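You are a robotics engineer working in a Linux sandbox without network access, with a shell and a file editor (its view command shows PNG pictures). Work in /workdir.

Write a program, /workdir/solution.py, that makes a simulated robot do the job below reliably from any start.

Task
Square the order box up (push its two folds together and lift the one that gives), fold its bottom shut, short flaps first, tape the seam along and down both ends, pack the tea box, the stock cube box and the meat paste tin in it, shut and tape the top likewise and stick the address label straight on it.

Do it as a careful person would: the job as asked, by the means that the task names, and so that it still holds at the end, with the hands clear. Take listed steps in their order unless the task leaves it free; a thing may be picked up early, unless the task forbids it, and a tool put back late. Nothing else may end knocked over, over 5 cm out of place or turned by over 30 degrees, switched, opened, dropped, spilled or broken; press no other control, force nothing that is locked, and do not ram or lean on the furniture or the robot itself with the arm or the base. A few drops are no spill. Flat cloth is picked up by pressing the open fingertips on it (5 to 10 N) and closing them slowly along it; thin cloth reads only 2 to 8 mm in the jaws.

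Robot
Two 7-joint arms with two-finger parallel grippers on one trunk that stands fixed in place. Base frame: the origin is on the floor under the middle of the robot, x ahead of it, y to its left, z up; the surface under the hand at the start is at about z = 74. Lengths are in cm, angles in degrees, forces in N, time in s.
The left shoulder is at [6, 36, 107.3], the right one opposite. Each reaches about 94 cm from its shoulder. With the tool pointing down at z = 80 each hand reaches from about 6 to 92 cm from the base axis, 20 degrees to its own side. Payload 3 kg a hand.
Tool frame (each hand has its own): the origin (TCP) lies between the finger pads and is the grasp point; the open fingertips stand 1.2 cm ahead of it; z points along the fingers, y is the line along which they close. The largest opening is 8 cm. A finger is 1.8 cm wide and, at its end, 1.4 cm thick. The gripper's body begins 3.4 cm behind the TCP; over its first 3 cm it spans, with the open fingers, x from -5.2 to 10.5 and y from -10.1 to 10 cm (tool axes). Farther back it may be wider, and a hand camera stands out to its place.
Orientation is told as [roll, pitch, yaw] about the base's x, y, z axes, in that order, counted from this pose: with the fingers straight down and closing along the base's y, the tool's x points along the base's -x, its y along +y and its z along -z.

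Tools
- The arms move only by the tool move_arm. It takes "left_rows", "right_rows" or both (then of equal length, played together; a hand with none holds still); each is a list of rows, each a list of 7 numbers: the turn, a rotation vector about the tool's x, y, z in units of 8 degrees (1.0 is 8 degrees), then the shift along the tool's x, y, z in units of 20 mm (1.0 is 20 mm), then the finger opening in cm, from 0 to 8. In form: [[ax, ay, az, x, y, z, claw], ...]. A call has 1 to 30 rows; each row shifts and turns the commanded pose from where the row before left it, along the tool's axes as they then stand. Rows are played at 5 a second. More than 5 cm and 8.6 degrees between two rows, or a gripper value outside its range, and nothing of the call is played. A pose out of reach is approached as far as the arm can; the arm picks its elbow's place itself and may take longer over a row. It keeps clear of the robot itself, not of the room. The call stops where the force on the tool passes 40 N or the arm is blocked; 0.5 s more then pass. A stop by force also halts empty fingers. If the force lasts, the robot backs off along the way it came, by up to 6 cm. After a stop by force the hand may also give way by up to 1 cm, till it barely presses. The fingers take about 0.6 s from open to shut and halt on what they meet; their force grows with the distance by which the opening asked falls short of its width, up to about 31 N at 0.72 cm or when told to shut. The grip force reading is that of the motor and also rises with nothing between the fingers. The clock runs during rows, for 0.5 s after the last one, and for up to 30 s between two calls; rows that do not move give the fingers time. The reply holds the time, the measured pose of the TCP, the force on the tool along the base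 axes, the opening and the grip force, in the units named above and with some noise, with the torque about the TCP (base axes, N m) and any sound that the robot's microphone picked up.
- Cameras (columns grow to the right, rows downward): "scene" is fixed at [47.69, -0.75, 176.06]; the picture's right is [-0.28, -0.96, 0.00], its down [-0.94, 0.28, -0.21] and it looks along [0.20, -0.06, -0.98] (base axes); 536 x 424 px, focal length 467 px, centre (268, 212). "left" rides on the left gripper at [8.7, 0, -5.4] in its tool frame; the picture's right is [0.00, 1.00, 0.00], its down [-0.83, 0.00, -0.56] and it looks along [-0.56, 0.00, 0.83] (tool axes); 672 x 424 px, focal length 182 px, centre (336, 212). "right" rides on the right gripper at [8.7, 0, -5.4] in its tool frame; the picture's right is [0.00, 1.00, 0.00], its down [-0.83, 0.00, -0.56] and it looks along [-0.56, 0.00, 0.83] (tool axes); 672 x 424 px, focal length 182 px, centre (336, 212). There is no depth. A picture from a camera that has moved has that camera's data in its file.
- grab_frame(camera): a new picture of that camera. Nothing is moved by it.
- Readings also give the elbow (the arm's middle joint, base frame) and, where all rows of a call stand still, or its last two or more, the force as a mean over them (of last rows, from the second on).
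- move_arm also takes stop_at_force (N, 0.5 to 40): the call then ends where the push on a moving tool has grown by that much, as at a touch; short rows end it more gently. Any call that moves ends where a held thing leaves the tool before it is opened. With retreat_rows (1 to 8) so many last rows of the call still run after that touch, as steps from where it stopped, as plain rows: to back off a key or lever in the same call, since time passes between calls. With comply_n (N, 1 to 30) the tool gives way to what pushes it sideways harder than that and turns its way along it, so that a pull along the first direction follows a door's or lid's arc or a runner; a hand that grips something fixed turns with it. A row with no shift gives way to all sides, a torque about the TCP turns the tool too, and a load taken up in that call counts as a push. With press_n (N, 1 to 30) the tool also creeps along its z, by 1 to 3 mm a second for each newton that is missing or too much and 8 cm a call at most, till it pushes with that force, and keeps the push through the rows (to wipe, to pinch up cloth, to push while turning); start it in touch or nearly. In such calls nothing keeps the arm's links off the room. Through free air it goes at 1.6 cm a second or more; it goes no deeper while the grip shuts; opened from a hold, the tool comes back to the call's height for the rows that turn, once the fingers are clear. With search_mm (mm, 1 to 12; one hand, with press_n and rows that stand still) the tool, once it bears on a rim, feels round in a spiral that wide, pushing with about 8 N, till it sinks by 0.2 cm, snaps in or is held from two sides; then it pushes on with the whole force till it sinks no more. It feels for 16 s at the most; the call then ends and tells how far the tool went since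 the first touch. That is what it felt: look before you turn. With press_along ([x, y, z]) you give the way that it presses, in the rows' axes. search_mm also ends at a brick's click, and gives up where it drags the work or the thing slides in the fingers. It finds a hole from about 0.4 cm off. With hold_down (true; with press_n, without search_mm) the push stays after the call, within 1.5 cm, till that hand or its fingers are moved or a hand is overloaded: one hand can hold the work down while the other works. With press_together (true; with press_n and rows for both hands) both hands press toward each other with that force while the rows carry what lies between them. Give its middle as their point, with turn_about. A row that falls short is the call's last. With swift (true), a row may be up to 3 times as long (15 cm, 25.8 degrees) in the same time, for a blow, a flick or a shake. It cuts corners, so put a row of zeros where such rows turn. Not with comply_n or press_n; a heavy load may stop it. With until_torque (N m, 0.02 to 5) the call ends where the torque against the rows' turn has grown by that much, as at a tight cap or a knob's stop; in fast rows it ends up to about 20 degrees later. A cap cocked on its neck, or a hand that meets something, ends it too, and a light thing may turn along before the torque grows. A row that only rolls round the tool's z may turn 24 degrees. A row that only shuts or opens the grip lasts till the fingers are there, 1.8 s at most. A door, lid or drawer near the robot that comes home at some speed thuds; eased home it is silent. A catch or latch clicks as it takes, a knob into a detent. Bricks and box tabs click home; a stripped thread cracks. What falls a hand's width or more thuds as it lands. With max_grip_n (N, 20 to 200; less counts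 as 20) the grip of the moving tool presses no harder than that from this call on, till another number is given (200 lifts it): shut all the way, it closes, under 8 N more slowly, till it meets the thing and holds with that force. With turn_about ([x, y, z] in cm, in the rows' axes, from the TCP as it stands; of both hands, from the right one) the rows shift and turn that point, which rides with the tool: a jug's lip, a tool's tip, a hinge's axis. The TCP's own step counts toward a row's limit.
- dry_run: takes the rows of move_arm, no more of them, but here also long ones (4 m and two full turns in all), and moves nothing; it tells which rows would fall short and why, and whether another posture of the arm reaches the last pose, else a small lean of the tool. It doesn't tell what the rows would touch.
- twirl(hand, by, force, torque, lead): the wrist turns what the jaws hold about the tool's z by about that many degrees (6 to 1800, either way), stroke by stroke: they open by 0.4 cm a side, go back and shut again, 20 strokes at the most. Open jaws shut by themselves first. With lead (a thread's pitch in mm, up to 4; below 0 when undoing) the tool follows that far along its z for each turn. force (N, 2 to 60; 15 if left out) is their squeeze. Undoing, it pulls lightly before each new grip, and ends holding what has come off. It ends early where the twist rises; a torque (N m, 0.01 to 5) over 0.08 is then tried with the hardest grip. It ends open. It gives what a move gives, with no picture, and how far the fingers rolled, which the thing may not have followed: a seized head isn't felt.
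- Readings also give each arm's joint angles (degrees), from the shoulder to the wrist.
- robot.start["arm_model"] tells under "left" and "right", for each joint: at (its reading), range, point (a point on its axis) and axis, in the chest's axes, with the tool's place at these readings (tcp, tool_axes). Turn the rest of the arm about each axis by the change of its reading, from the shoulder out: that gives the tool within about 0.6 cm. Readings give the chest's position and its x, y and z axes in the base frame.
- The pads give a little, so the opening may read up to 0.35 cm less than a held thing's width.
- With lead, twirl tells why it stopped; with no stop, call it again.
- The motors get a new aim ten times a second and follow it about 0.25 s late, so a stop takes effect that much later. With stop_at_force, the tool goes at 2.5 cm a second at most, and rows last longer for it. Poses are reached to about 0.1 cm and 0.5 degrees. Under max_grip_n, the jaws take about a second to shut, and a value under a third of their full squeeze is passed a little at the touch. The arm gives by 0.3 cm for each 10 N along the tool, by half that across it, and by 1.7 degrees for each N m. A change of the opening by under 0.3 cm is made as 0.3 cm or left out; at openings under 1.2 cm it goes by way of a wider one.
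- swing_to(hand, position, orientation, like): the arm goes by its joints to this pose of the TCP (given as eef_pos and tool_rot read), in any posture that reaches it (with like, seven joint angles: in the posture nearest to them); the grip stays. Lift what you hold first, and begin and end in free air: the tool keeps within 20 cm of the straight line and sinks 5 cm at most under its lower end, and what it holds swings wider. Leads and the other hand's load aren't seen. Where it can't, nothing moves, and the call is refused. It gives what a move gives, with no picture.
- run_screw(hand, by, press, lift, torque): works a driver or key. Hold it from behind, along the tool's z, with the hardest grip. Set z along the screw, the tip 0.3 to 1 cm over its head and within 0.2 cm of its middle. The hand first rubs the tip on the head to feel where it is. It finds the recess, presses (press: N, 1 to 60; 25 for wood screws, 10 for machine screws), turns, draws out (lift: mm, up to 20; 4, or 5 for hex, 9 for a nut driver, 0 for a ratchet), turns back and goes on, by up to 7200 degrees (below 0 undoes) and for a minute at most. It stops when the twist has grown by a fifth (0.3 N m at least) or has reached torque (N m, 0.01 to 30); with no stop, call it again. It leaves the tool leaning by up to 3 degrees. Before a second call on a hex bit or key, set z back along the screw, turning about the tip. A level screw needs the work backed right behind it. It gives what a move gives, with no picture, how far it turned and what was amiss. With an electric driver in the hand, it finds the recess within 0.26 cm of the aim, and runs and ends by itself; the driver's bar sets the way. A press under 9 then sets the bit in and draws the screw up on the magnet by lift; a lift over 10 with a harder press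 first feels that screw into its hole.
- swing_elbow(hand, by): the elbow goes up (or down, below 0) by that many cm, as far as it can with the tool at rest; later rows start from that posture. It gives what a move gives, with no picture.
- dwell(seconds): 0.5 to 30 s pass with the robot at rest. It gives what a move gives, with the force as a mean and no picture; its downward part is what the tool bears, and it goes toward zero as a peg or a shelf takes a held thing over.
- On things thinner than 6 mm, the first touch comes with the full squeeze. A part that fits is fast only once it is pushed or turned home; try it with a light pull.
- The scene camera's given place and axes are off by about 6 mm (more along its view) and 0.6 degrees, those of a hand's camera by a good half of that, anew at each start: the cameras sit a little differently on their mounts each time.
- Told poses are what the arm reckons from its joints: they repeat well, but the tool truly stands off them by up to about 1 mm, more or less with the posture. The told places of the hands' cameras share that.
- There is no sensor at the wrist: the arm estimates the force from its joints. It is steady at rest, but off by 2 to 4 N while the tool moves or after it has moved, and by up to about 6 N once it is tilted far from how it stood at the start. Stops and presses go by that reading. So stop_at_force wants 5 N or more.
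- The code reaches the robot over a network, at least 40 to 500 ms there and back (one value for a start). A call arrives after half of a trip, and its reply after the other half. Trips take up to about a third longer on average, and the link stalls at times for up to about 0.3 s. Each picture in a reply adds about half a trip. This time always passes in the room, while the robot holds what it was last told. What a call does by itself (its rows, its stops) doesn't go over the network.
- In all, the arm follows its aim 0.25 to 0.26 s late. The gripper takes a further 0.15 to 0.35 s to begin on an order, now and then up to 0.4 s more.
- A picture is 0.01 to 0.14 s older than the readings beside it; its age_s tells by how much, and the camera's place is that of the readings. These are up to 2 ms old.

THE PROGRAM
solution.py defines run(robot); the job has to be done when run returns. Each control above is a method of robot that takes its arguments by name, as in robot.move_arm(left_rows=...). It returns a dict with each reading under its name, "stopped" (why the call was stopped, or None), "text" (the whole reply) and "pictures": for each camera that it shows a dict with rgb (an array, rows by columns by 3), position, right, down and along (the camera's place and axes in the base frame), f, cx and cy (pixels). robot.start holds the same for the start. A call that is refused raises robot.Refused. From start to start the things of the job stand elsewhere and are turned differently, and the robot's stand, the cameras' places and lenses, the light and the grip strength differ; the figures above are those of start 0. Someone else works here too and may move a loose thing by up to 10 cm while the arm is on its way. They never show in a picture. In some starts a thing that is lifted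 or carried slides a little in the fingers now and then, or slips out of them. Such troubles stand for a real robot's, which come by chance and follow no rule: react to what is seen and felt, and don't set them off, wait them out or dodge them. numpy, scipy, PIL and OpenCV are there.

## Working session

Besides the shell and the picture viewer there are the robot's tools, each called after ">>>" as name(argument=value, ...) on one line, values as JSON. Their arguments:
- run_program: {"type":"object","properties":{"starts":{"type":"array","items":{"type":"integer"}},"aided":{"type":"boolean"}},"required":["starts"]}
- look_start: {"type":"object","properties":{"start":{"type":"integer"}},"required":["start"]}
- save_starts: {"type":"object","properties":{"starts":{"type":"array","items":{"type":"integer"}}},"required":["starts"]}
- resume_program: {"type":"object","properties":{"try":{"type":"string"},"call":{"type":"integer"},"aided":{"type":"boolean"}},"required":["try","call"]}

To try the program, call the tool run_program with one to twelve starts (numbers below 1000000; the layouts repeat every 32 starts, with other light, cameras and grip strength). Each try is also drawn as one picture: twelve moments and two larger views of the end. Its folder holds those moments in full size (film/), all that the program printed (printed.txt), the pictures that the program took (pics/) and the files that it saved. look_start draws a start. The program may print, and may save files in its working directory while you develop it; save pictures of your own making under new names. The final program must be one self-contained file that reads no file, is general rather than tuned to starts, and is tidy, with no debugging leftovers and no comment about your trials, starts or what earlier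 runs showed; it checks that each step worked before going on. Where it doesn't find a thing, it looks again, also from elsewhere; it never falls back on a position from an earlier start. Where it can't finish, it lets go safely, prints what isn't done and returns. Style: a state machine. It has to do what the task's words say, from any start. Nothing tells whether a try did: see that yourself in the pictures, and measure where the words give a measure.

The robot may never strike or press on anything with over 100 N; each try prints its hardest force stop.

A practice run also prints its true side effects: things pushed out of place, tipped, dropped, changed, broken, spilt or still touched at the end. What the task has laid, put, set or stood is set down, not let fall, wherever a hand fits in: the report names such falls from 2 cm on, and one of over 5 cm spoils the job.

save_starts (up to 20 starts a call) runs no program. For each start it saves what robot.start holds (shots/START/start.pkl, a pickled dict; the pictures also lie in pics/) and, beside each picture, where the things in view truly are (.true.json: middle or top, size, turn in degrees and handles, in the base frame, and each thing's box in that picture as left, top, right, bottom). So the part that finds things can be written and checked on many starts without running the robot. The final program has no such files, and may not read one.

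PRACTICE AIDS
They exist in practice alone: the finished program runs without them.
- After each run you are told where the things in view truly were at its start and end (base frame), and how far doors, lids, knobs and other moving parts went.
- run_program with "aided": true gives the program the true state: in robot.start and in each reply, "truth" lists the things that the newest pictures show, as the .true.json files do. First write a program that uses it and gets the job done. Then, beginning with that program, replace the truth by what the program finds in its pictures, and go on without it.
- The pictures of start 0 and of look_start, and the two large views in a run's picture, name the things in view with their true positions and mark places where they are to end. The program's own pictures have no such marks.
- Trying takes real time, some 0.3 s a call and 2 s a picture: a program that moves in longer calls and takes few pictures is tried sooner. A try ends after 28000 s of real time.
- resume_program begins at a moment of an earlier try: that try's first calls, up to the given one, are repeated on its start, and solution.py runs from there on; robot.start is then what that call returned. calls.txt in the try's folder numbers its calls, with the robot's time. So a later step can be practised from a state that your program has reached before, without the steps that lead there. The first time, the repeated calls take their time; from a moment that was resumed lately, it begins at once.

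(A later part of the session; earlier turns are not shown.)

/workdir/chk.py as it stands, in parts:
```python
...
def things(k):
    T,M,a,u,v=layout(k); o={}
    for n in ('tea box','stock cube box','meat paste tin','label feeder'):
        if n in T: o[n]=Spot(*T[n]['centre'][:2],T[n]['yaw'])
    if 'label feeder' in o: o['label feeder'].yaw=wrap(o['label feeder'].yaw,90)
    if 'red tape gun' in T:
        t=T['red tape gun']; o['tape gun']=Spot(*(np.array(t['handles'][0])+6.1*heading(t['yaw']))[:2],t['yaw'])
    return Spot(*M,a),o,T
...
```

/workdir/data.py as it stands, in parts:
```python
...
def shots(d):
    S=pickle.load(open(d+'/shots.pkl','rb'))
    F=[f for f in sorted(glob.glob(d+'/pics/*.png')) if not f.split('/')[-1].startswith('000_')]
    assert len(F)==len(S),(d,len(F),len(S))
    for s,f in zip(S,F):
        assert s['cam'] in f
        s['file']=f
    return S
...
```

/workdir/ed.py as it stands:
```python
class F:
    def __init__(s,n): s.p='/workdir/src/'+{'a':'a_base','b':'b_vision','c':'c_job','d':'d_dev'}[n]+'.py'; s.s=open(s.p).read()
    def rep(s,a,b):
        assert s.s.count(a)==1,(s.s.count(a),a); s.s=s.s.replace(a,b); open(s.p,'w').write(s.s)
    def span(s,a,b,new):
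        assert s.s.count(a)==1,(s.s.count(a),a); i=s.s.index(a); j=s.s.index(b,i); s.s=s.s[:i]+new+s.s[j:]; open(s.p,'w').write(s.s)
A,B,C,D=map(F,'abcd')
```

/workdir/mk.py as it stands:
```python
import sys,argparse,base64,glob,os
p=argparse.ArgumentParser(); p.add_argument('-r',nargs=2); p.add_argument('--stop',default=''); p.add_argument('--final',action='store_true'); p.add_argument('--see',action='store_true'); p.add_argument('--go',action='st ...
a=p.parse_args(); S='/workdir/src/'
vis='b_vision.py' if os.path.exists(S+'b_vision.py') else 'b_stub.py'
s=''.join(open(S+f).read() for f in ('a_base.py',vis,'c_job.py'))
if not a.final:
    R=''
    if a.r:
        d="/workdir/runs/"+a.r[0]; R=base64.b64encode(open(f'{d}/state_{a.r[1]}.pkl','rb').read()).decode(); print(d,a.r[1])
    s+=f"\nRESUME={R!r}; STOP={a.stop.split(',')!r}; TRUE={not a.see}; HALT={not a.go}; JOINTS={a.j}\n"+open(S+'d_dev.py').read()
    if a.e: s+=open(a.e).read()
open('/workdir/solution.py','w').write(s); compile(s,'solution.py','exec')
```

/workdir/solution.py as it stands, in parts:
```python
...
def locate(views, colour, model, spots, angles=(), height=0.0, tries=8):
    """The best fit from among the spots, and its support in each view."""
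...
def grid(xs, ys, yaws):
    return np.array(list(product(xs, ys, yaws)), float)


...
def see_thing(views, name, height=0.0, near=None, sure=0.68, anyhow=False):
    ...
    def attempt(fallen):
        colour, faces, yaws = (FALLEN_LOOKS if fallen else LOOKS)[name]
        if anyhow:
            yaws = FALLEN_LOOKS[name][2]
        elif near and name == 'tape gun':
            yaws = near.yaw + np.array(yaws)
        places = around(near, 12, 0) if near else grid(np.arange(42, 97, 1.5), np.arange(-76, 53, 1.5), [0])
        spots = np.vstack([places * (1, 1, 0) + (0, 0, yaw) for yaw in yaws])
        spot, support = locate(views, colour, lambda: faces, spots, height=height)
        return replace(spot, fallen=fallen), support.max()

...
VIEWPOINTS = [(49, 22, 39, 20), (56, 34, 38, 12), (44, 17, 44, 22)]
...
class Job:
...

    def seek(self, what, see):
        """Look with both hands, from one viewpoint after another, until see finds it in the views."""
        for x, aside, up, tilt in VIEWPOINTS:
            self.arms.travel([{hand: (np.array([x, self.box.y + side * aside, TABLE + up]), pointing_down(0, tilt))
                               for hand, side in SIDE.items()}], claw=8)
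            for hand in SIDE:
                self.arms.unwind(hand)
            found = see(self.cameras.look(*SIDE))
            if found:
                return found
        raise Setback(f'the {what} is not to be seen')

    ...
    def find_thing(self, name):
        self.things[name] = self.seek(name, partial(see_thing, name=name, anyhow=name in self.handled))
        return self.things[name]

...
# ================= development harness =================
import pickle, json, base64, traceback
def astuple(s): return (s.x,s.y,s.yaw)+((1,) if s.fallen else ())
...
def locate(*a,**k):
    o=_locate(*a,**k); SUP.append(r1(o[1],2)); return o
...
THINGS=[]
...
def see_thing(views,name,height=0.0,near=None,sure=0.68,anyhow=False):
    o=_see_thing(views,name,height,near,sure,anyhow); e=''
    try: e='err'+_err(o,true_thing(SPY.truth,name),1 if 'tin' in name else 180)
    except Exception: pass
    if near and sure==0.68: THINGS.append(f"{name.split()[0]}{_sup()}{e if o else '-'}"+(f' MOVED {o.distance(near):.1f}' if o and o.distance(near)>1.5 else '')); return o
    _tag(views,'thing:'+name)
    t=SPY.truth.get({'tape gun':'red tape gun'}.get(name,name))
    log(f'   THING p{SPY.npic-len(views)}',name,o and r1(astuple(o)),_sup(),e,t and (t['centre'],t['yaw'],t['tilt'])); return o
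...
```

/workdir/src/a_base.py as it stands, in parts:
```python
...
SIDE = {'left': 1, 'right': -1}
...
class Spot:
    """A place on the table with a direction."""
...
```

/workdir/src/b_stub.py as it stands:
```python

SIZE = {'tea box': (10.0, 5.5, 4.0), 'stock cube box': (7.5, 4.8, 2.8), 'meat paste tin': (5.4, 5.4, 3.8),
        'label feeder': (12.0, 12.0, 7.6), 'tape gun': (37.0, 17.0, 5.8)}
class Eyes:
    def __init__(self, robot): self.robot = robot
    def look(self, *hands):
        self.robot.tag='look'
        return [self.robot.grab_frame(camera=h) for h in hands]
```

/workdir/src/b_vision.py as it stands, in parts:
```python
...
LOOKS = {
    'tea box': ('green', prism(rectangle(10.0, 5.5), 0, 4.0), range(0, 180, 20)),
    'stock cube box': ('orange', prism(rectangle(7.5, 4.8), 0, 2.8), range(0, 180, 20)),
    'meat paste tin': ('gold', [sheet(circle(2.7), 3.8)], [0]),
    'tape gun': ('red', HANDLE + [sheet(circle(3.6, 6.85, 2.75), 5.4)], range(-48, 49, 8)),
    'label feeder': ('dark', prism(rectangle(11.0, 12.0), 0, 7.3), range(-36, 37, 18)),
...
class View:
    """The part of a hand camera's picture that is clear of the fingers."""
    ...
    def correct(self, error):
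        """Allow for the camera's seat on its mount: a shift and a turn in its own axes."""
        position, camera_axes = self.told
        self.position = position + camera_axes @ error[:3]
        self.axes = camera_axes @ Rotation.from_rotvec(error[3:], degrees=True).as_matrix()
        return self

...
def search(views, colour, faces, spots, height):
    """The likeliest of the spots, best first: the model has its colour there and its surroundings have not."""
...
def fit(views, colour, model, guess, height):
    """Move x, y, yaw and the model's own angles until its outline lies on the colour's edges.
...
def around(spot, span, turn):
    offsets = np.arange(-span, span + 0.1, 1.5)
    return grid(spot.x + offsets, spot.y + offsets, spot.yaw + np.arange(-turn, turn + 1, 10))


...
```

View /workdir/v/a.png

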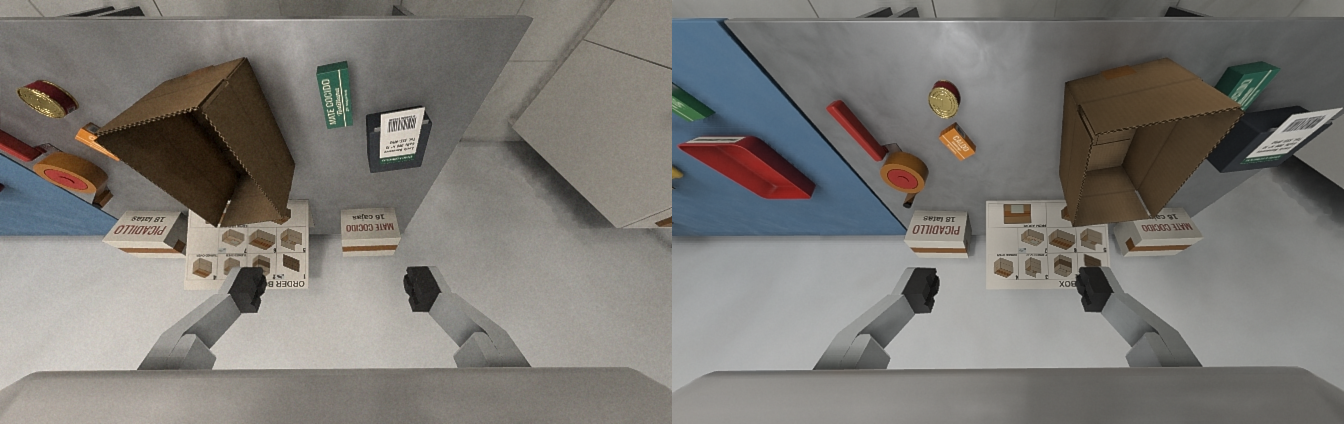

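```bash
cd /workdir; cat > rv.py <<'E'
import pickle,glob
from PIL import Image
for f in ('a_base','b_vision','c_job'): exec(open(f'/workdir/src/{f}.py').read())
def load(run,*idx):
    S=pickle.load(open(f'/workdir/runs/{run}/shots.pkl','rb')); fs=[f for f in sorted(glob.glob(f'/workdir/runs/{run}/pics/*.png')) if '/000_' not in f]
    try: err=pickle.load(open(f'/workdir/runs/{run}/errors.pkl','rb'))
    except Exception: err={h:np.zeros(6) for h in SIDE}
    return [View(S[i]['cam'],dict(S[i],rgb=np.array(Image.open(fs[i]).convert('RGB')))).correct(err[S[i]['cam']]) for i in idx],[fs[i] for i in idx]
def show(fs,out='/workdir/v/a.png'):
    o=Image.new('RGB',(672*min(2,len(fs)),424*((len(fs)+1)//2)))
    for k,f in enumerate(fs): o.paste(Image.open(f),(672*(k%2),424*(k//2)))
    o.save(out)
E
python - <<'E'
exec(open('/workdir/rv.py').read())
for i in (51,55):
    V,fs=load('075_start44',i,i+1); print(fs)
    colour,faces,yaws=LOOKS['stock cube box']
    near=Spot(65,-46,30)
    places=around(near,12,0); spots=np.vstack([places*(1,1,0)+(0,0,y) for y in yaws])
    for vs in (V,V[1:]):
        for s in islice(search(vs,colour,faces,spots,0),3): print(len(vs),s,[np.round(a,2) for a in fit(vs,colour,lambda:faces,s,0)])
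E
```

```text
['/workdir/runs/075_start44/pics/213_left.png', '/workdir/runs/075_start44/pics/214_right.png']
2 [ 65. -46.  40.] [array([ 65.25, -46.16,  28.89]), array([0.57, 0.9 ])]
2 [ 66.5 -47.5 160. ] [array([ 65.5 , -45.83, 180.  ]), array([0.48, 0.27])]
2 [ 72.5 -58.   80. ] [array([ 72.03, -61.55,  81.62]), array([0.48, 0.52])]
1 [ 65. -46.  40.] [array([ 65.07, -46.2 ,  30.42]), array([0.9])]
1 [ 66.5 -47.5 160. ] [array([ 65.04, -45.48, 180.  ]), array([0.4])]
1 [ 63.5 -44.5 160. ] [array([ 65.07, -45.48, 180.  ]), array([0.45])]
['/workdir/runs/075_start44/pics/223_left.png', '/workdir/runs/075_start44/pics/224_right.png']
2 [ 65. -46.  40.] [array([ 65.19, -46.15,  29.16]), array([0.55, 0.9 ])]
2 [ 66.5 -47.5 160. ] [array([ 65.45, -45.75, 180.  ]), array([0.41, 0.39])]
2 [ 72.5 -58.   80. ] [array([ 72.04, -61.44,  78.74]), array([0.48, 0.54])]
1 [ 65. -46.  40.] [array([ 65.09, -46.22,  30.67]), array([0.9])]
1 [ 66.5 -47.5 160. ] [array([ 65.  , -45.49, 180.  ]), array([0.39])]
1 [ 63.5 -44.5 160. ] [array([ 65.01, -45.5 , 180.  ]), array([0.42])]
```

```bash
cd /workdir; python - <<'E'
from ed import *
B.rep("""        places = around(near, 12, 0) if near else grid(np.arange(42, 97, 1.5), np.arange(-76, 53, 1.5), [0])
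        spots = np.vstack([places * (1, 1, 0) + (0, 0, yaw) for yaw in yaws])
        spot, support = locate(views, colour, lambda: faces, spots, height=height)
""","""        places = around(near, 12, 0) if near else grid(np.arange(42, 93, 1.5), np.arange(-76, 53, 1.5), [0])
        spots = np.vstack([places * (1, 1, 0) + (0, 0, yaw) for yaw in yaws])
        spot, support = locate(views, colour, lambda: faces, spots, height=height, tries=8 if near else 20)
""")
C.rep('''    def seek(self, what, see):
        """Look with both hands, from one viewpoint after another, until see finds it in the views."""
        for x, aside, up, tilt in VIEWPOINTS:
''','''    def seek(self, what, *ways_to_see):
        """Look with both hands, from one viewpoint after another, until one of the ways finds it in the views."""
        for see, (x, aside, up, tilt) in product(ways_to_see, VIEWPOINTS):
''')
C.rep('''        self.things[name] = self.seek(name, partial(see_thing, name=name, anyhow=name in self.handled))
''','''        """Look for it round its last place, then all over the table."""
        places = [self.things[name], None] if name in self.things else [None]
        self.things[name] = self.seek(name, *[partial(see_thing, name=name, near=near, anyhow=name in self.handled)
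                                              for near in places])
''')
D.rep("""    if near and sure==0.68: THINGS""","""    if near and sure==0.68 and sys._getframe(1).f_code.co_name=='see': THINGS""")
D.rep("import pickle, json, base64, traceback","import pickle, json, base64, traceback, sys")
E
python mk.py --final; wc -l solution.py
```

```text
1592 solution.py
```

>>> run_program(starts=[102,109,113])

```text
start 102: the program ran to its end; ended at 912 s after 454 calls; force stops 0; side effects: none; picture: runs/084_start102/film.png
truly, at the start (base frame, cm): order box middle [63.8, 9.2, 74.2], turned -94.0 degrees; tea box middle [52.8, 44.2, 76.0], turned -25.0 degrees; order box inside top [59.4, 9.5, 82.8], turned -94.0 degrees; stock cube box middle [62.1, -28.2, 75.4], turned 156.0 degrees; meat paste tin middle [53.3, -22.1, 75.9], turned -85.0 degrees; address label middle [72.5, 41.3, 81.5], turned -117.0 degrees; order box back bottom flap middle [53.2, -7.0, 75.2], turned to 0.0 degrees (shut 90.0, open 0.0); order box back wall middle [62.6, -7.7, 75.2], turned to 178.0 degrees (shut 90.0, open 0.0); label feeder middle [74.8, 40.1, 77.7], turned -117.0 degrees; order box back top flap middle [71.9, -8.4, 75.2], turned to 0.0 degrees (shut 90.0, open 0.0); order box front bottom flap middle [54.5, 9.9, 74.2], turned to 0.0 degrees (shut 90.0, open 0.0); order box left bottom flap middle [55.1, 13.4, 74.9], turned to 0.0 degrees (shut 90.0, open 0.0); order box left wall middle [64.1, 12.7, 74.9], turned to 2.0 degrees (shut 90.0, open 0.0); order box front top flap middle [73.2, 8.5, 74.2], turned to 0.0 degrees (shut 90.0, open 0.0); order box left top flap middle [73.0, 12.0, 74.9], turned to 0.0 degrees (shut 90.0, open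 0.0)
truly, at the end (base frame, cm): order box middle [60.9, -17.1, 79.2], turned 167.0 degrees; address label middle [64.2, -4.7, 84.5], turned -104.0 degrees; order box front top flap middle [61.9, -12.9, 84.3], turned to 90.2 degrees (shut 90.0, open 0.0); order box right top flap middle [55.1, -6.8, 83.9], turned to 90.0 degrees (shut 90.0, open 0.0); order box back top flap middle [63.6, -4.4, 84.3], turned to 90.2 degrees (shut 90.0, open 0.0); order box right wall middle [50.9, -5.8, 79.2], turned to 88.9 degrees (shut 90.0, open 0.0); order box back wall middle [64.6, -0.1, 79.2], turned to 91.1 degrees (shut 90.0, open 0.0)
truly, parts that move: order box back bottom flap turns from 90 (shut) to 0 (open) degrees: 0 at the start, 0 to 90.4 on the way, 90 at the end; order box back wall turns from 90 (shut) to 0 (open) degrees: 178 at the start, 47 to 178 on the way, 91.1 at the end; order box back top flap turns from 90 (shut) to 0 (open) degrees: 0 at the start, -0.4 to 90.3 on the way, 90.2 at the end; order box front bottom flap turns from 90 (shut) to 0 (open) degrees: 0 at the start, 0 to 90.4 on the way, 90 at the end; order box left bottom flap turns from 90 (shut) to 0 (open) degrees: 0 at the start, 0 to 161.8 on the way, 89.7 at the end; order box left wall turns from 90 (shut) to 0 (open) degrees: 2 at the start, 2 to 133 on the way, 88.9 at the end; order box front top flap turns from 90 (shut) to 0 (open) degrees: 0 at the start, -1.1 to 90.3 on the way, 90.2 at the end; order box left top flap turns from 90 (shut) to 0 (open) degrees: 0 at the start, 0 to 171.2 on the way, 98.7 at the end
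pack: the tea box slipped from the jaws
fold_short_flaps: the short flaps jammed
The order is packed, taped and labelled.

start 109: the program ran to its end; ended at 807 s after 450 calls; force stops 0; side effects: none; picture: runs/084_start109/film.png
truly, at the start (base frame, cm): order box middle [68.5, 9.5, 74.2], turned -90.0 degrees; tea box middle [55.4, 42.9, 76.0], turned -164.0 degrees; order box inside top [64.0, 9.5, 82.8], turned -90.0 degrees; stock cube box middle [80.5, -24.0, 75.4], turned -77.0 degrees; meat paste tin middle [59.5, -27.5, 75.9], turned -90.0 degrees; address label middle [74.5, 38.0, 81.5], turned -90.0 degrees; order box back bottom flap middle [59.1, -7.5, 75.2], turned to 0.0 degrees (shut 90.0, open 0.0); order box back wall middle [68.5, -7.5, 75.2], turned to 178.0 degrees (shut 90.0, open 0.0); label feeder middle [77.1, 38.0, 77.7], turned -90.0 degrees; order box left bottom flap middle [59.5, 13.0, 74.9], turned to 0.0 degrees (shut 90.0, open 0.0); order box back top flap middle [77.9, -7.5, 75.2], turned to 0.0 degrees (shut 90.0, open 0.0); red tape gun middle [71.9, -40.1, 76.9], turned 10.0 degrees; order box left wall middle [68.5, 13.0, 74.9], turned to 2.0 degrees (shut 90.0, open 0.0); order box front bottom flap middle [59.1, 9.5, 74.2], turned to 0.0 degrees (shut 90.0, open 0.0); order box left top flap middle [77.5, 13.0, 74.9], turned to 0.0 degrees (shut 90.0, open 0.0)
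truly, at the end (base frame, cm): order box middle [61.2, -16.6, 79.2], turned 168.0 degrees; address label middle [65.1, -4.0, 84.5], turned -104.0 degrees; order box right top flap middle [55.1, -6.3, 83.9], turned to 90.4 degrees (shut 90.0, open 0.0); order box front top flap middle [62.1, -12.4, 84.3], turned to 90.1 degrees (shut 90.0, open 0.0); order box back top flap middle [63.3, -3.8, 84.3], turned to 90.2 degrees (shut 90.0, open 0.0); order box right wall middle [50.8, -5.5, 79.2], turned to 87.8 degrees (shut 90.0, open 0.0); order box back wall middle [64.2, 0.5, 79.2], turned to 92.2 degrees (shut 90.0, open 0.0)
truly, parts that move: order box back bottom flap turns from 90 (shut) to 0 (open) degrees: 0 at the start, 0 to 90.4 on the way, 90 at the end; order box back wall turns from 90 (shut) to 0 (open) degrees: 178 at the start, 48.1 to 178 on the way, 92.2 at the end; order box left bottom flap turns from 90 (shut) to 0 (open) degrees: 0 at the start, 0 to 157.1 on the way, 89.7 at the end; order box back top flap turns from 90 (shut) to 0 (open) degrees: 0 at the start, 0 to 90.3 on the way, 90.2 at the end; order box left wall turns from 90 (shut) to 0 (open) degrees: 2 at the start, 2 to 131.9 on the way, 87.8 at the end; order box front bottom flap turns from 90 (shut) to 0 (open) degrees: 0 at the start, 0 to 90.4 on the way, 90 at the end; order box left top flap turns from 90 (shut) to 0 (open) degrees: 0 at the start, 0 to 162 on the way, 93.2 at the end; order box front top flap turns from 90 (shut) to 0 (open) degrees: 0 at the start, -1.1 to 90.3 on the way, 90.1 at the end
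pack: the stock cube box slipped from the jaws
pack: the tea box slipped from the jaws
The order is packed, taped and labelled.

start 113: the program ran to its end; ended at 843 s after 462 calls; force stops 0; side effects: none; picture: runs/084_start113/film.png
truly, at the start (base frame, cm): order box middle [61.9, -13.7, 74.2], turned -94.0 degrees; tea box middle [59.7, 13.9, 76.0], turned -125.0 degrees; order box inside top [57.4, -13.4, 82.8], turned -94.0 degrees; stock cube box middle [63.9, -46.6, 75.4], turned 10.0 degrees; meat paste tin middle [81.0, -43.0, 75.9], turned 9.0 degrees; address label middle [78.4, 15.5, 81.5], turned -109.0 degrees; order box back bottom flap middle [51.4, -30.0, 75.2], turned to 0.0 degrees (shut 90.0, open 0.0); order box right bottom flap middle [51.6, -33.5, 74.5], turned to -0.0 degrees (shut 90.0, open 0.0); order box back wall middle [60.8, -30.6, 75.2], turned to 178.0 degrees (shut 90.0, open 0.0); order box right wall middle [60.5, -34.1, 74.5], turned to 2.0 degrees (shut 90.0, open 0.0); order box front bottom flap middle [52.5, -13.0, 74.2], turned to 0.0 degrees (shut 90.0, open 0.0); order box back top flap middle [70.1, -31.2, 75.2], turned to 0.0 degrees (shut 90.0, open 0.0); order box right top flap middle [69.5, -34.7, 74.5], turned to -0.0 degrees (shut 90.0, open 0.0); order box left bottom flap middle [53.2, -9.6, 74.9], turned to 0.0 degrees (shut 90.0, open 0.0); order box left wall middle [62.1, -10.2, 74.9], turned to 2.0 degrees (shut 90.0, open 0.0); label feeder middle [80.9, 14.6, 77.7], turned -109.0 degrees
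truly, at the end (base frame, cm): order box middle [60.7, -18.3, 79.2], turned 167.0 degrees; address label middle [64.2, -5.5, 84.5], turned -103.0 degrees; order box front top flap middle [61.6, -14.1, 84.3], turned to 90.2 degrees (shut 90.0, open 0.0); order box right top flap middle [54.6, -7.9, 83.8], turned to 91.9 degrees (shut 90.0, open 0.0); order box back top flap middle [62.9, -5.5, 84.3], turned to 90.3 degrees (shut 90.0, open 0.0); order box right wall middle [50.4, -7.1, 79.2], turned to 87.8 degrees (shut 90.0, open 0.0); order box back wall middle [63.9, -1.2, 79.2], turned to 92.2 degrees (shut 90.0, open 0.0); order box left top flap middle [69.9, -11.7, 83.6], turned to 94.3 degrees (shut 90.0, open 0.0)
truly, parts that move: order box back bottom flap turns from 90 (shut) to 0 (open) degrees: 0 at the start, 0 to 90.3 on the way, 90 at the end; order box right bottom flap turns from 90 (shut) to 0 (open) degrees: -0 at the start, -0 to 159.4 on the way, 89.7 at the end; order box back wall turns from 90 (shut) to 0 (open) degrees: 178 at the start, 47.5 to 178 on the way, 92.2 at the end; order box right wall turns from 90 (shut) to 0 (open) degrees: 2 at the start, 2 to 132.5 on the way, 87.8 at the end; order box front bottom flap turns from 90 (shut) to 0 (open) degrees: 0 at the start, -0.2 to 90.3 on the way, 90 at the end; order box back top flap turns from 90 (shut) to 0 (open) degrees: 0 at the start, -0.1 to 90.3 on the way, 90.3 at the end; order box right top flap turns from 90 (shut) to 0 (open) degrees: -0 at the start, -0 to 159.9 on the way, 91.9 at the end; order box left bottom flap turns from 90 (shut) to 0 (open) degrees: 0 at the start, 0 to 157.4 on the way, 89.7 at the end
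tape: the tape gun slipped from the jaws
pack: stopped in row 9 (left hand): the held thing left the tool; the commanded pose is now the measured one
The order is packed, taped and labelled.
```

View /workdir/runs/084_start102/film.png

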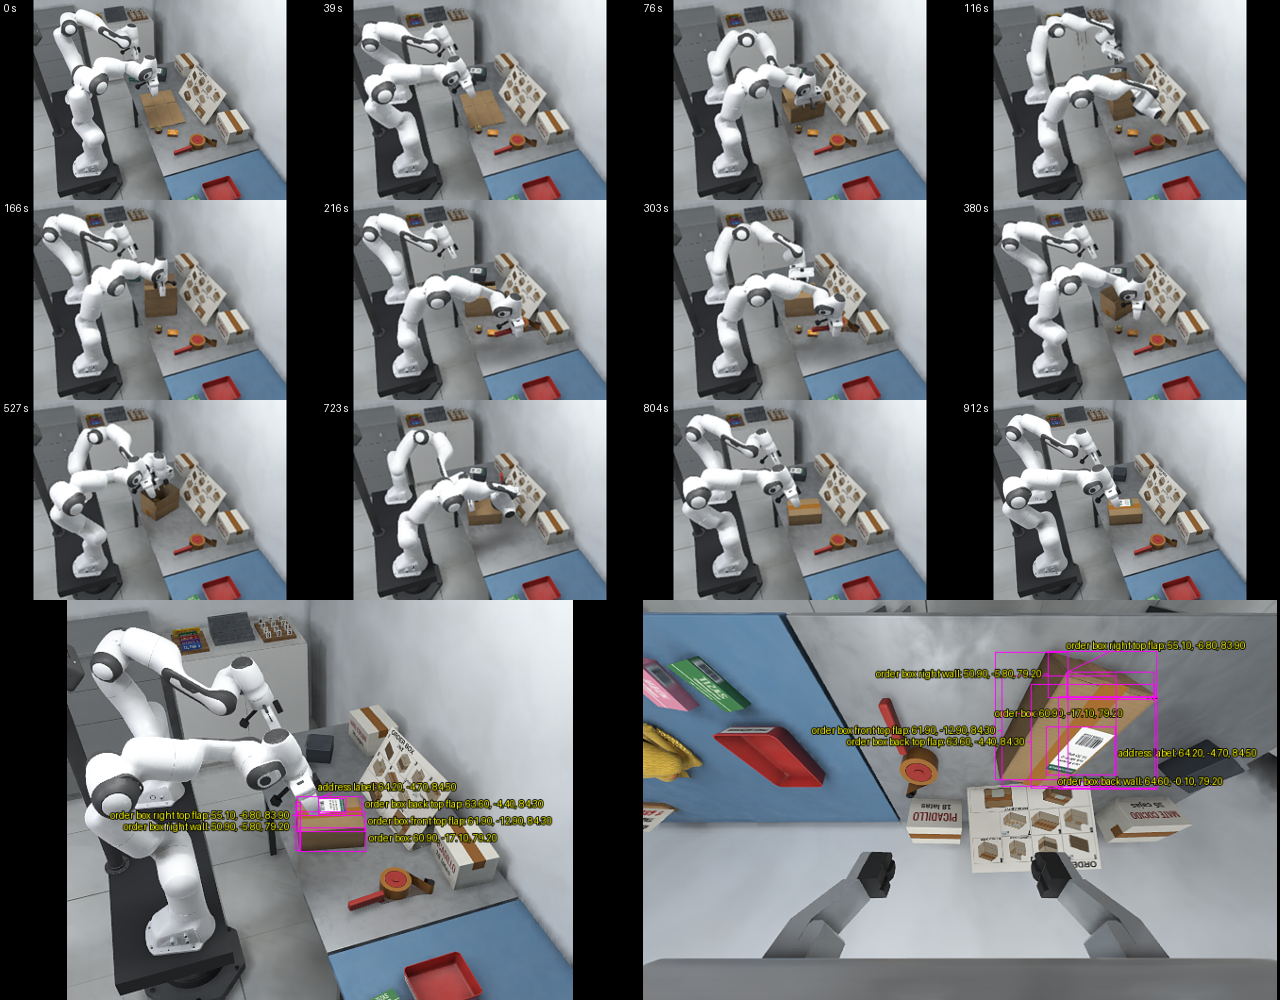

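```bash
cd /workdir; cp solution.py v/fallback_084.py; python mk.py --go --see
```

```text
(no output)
```

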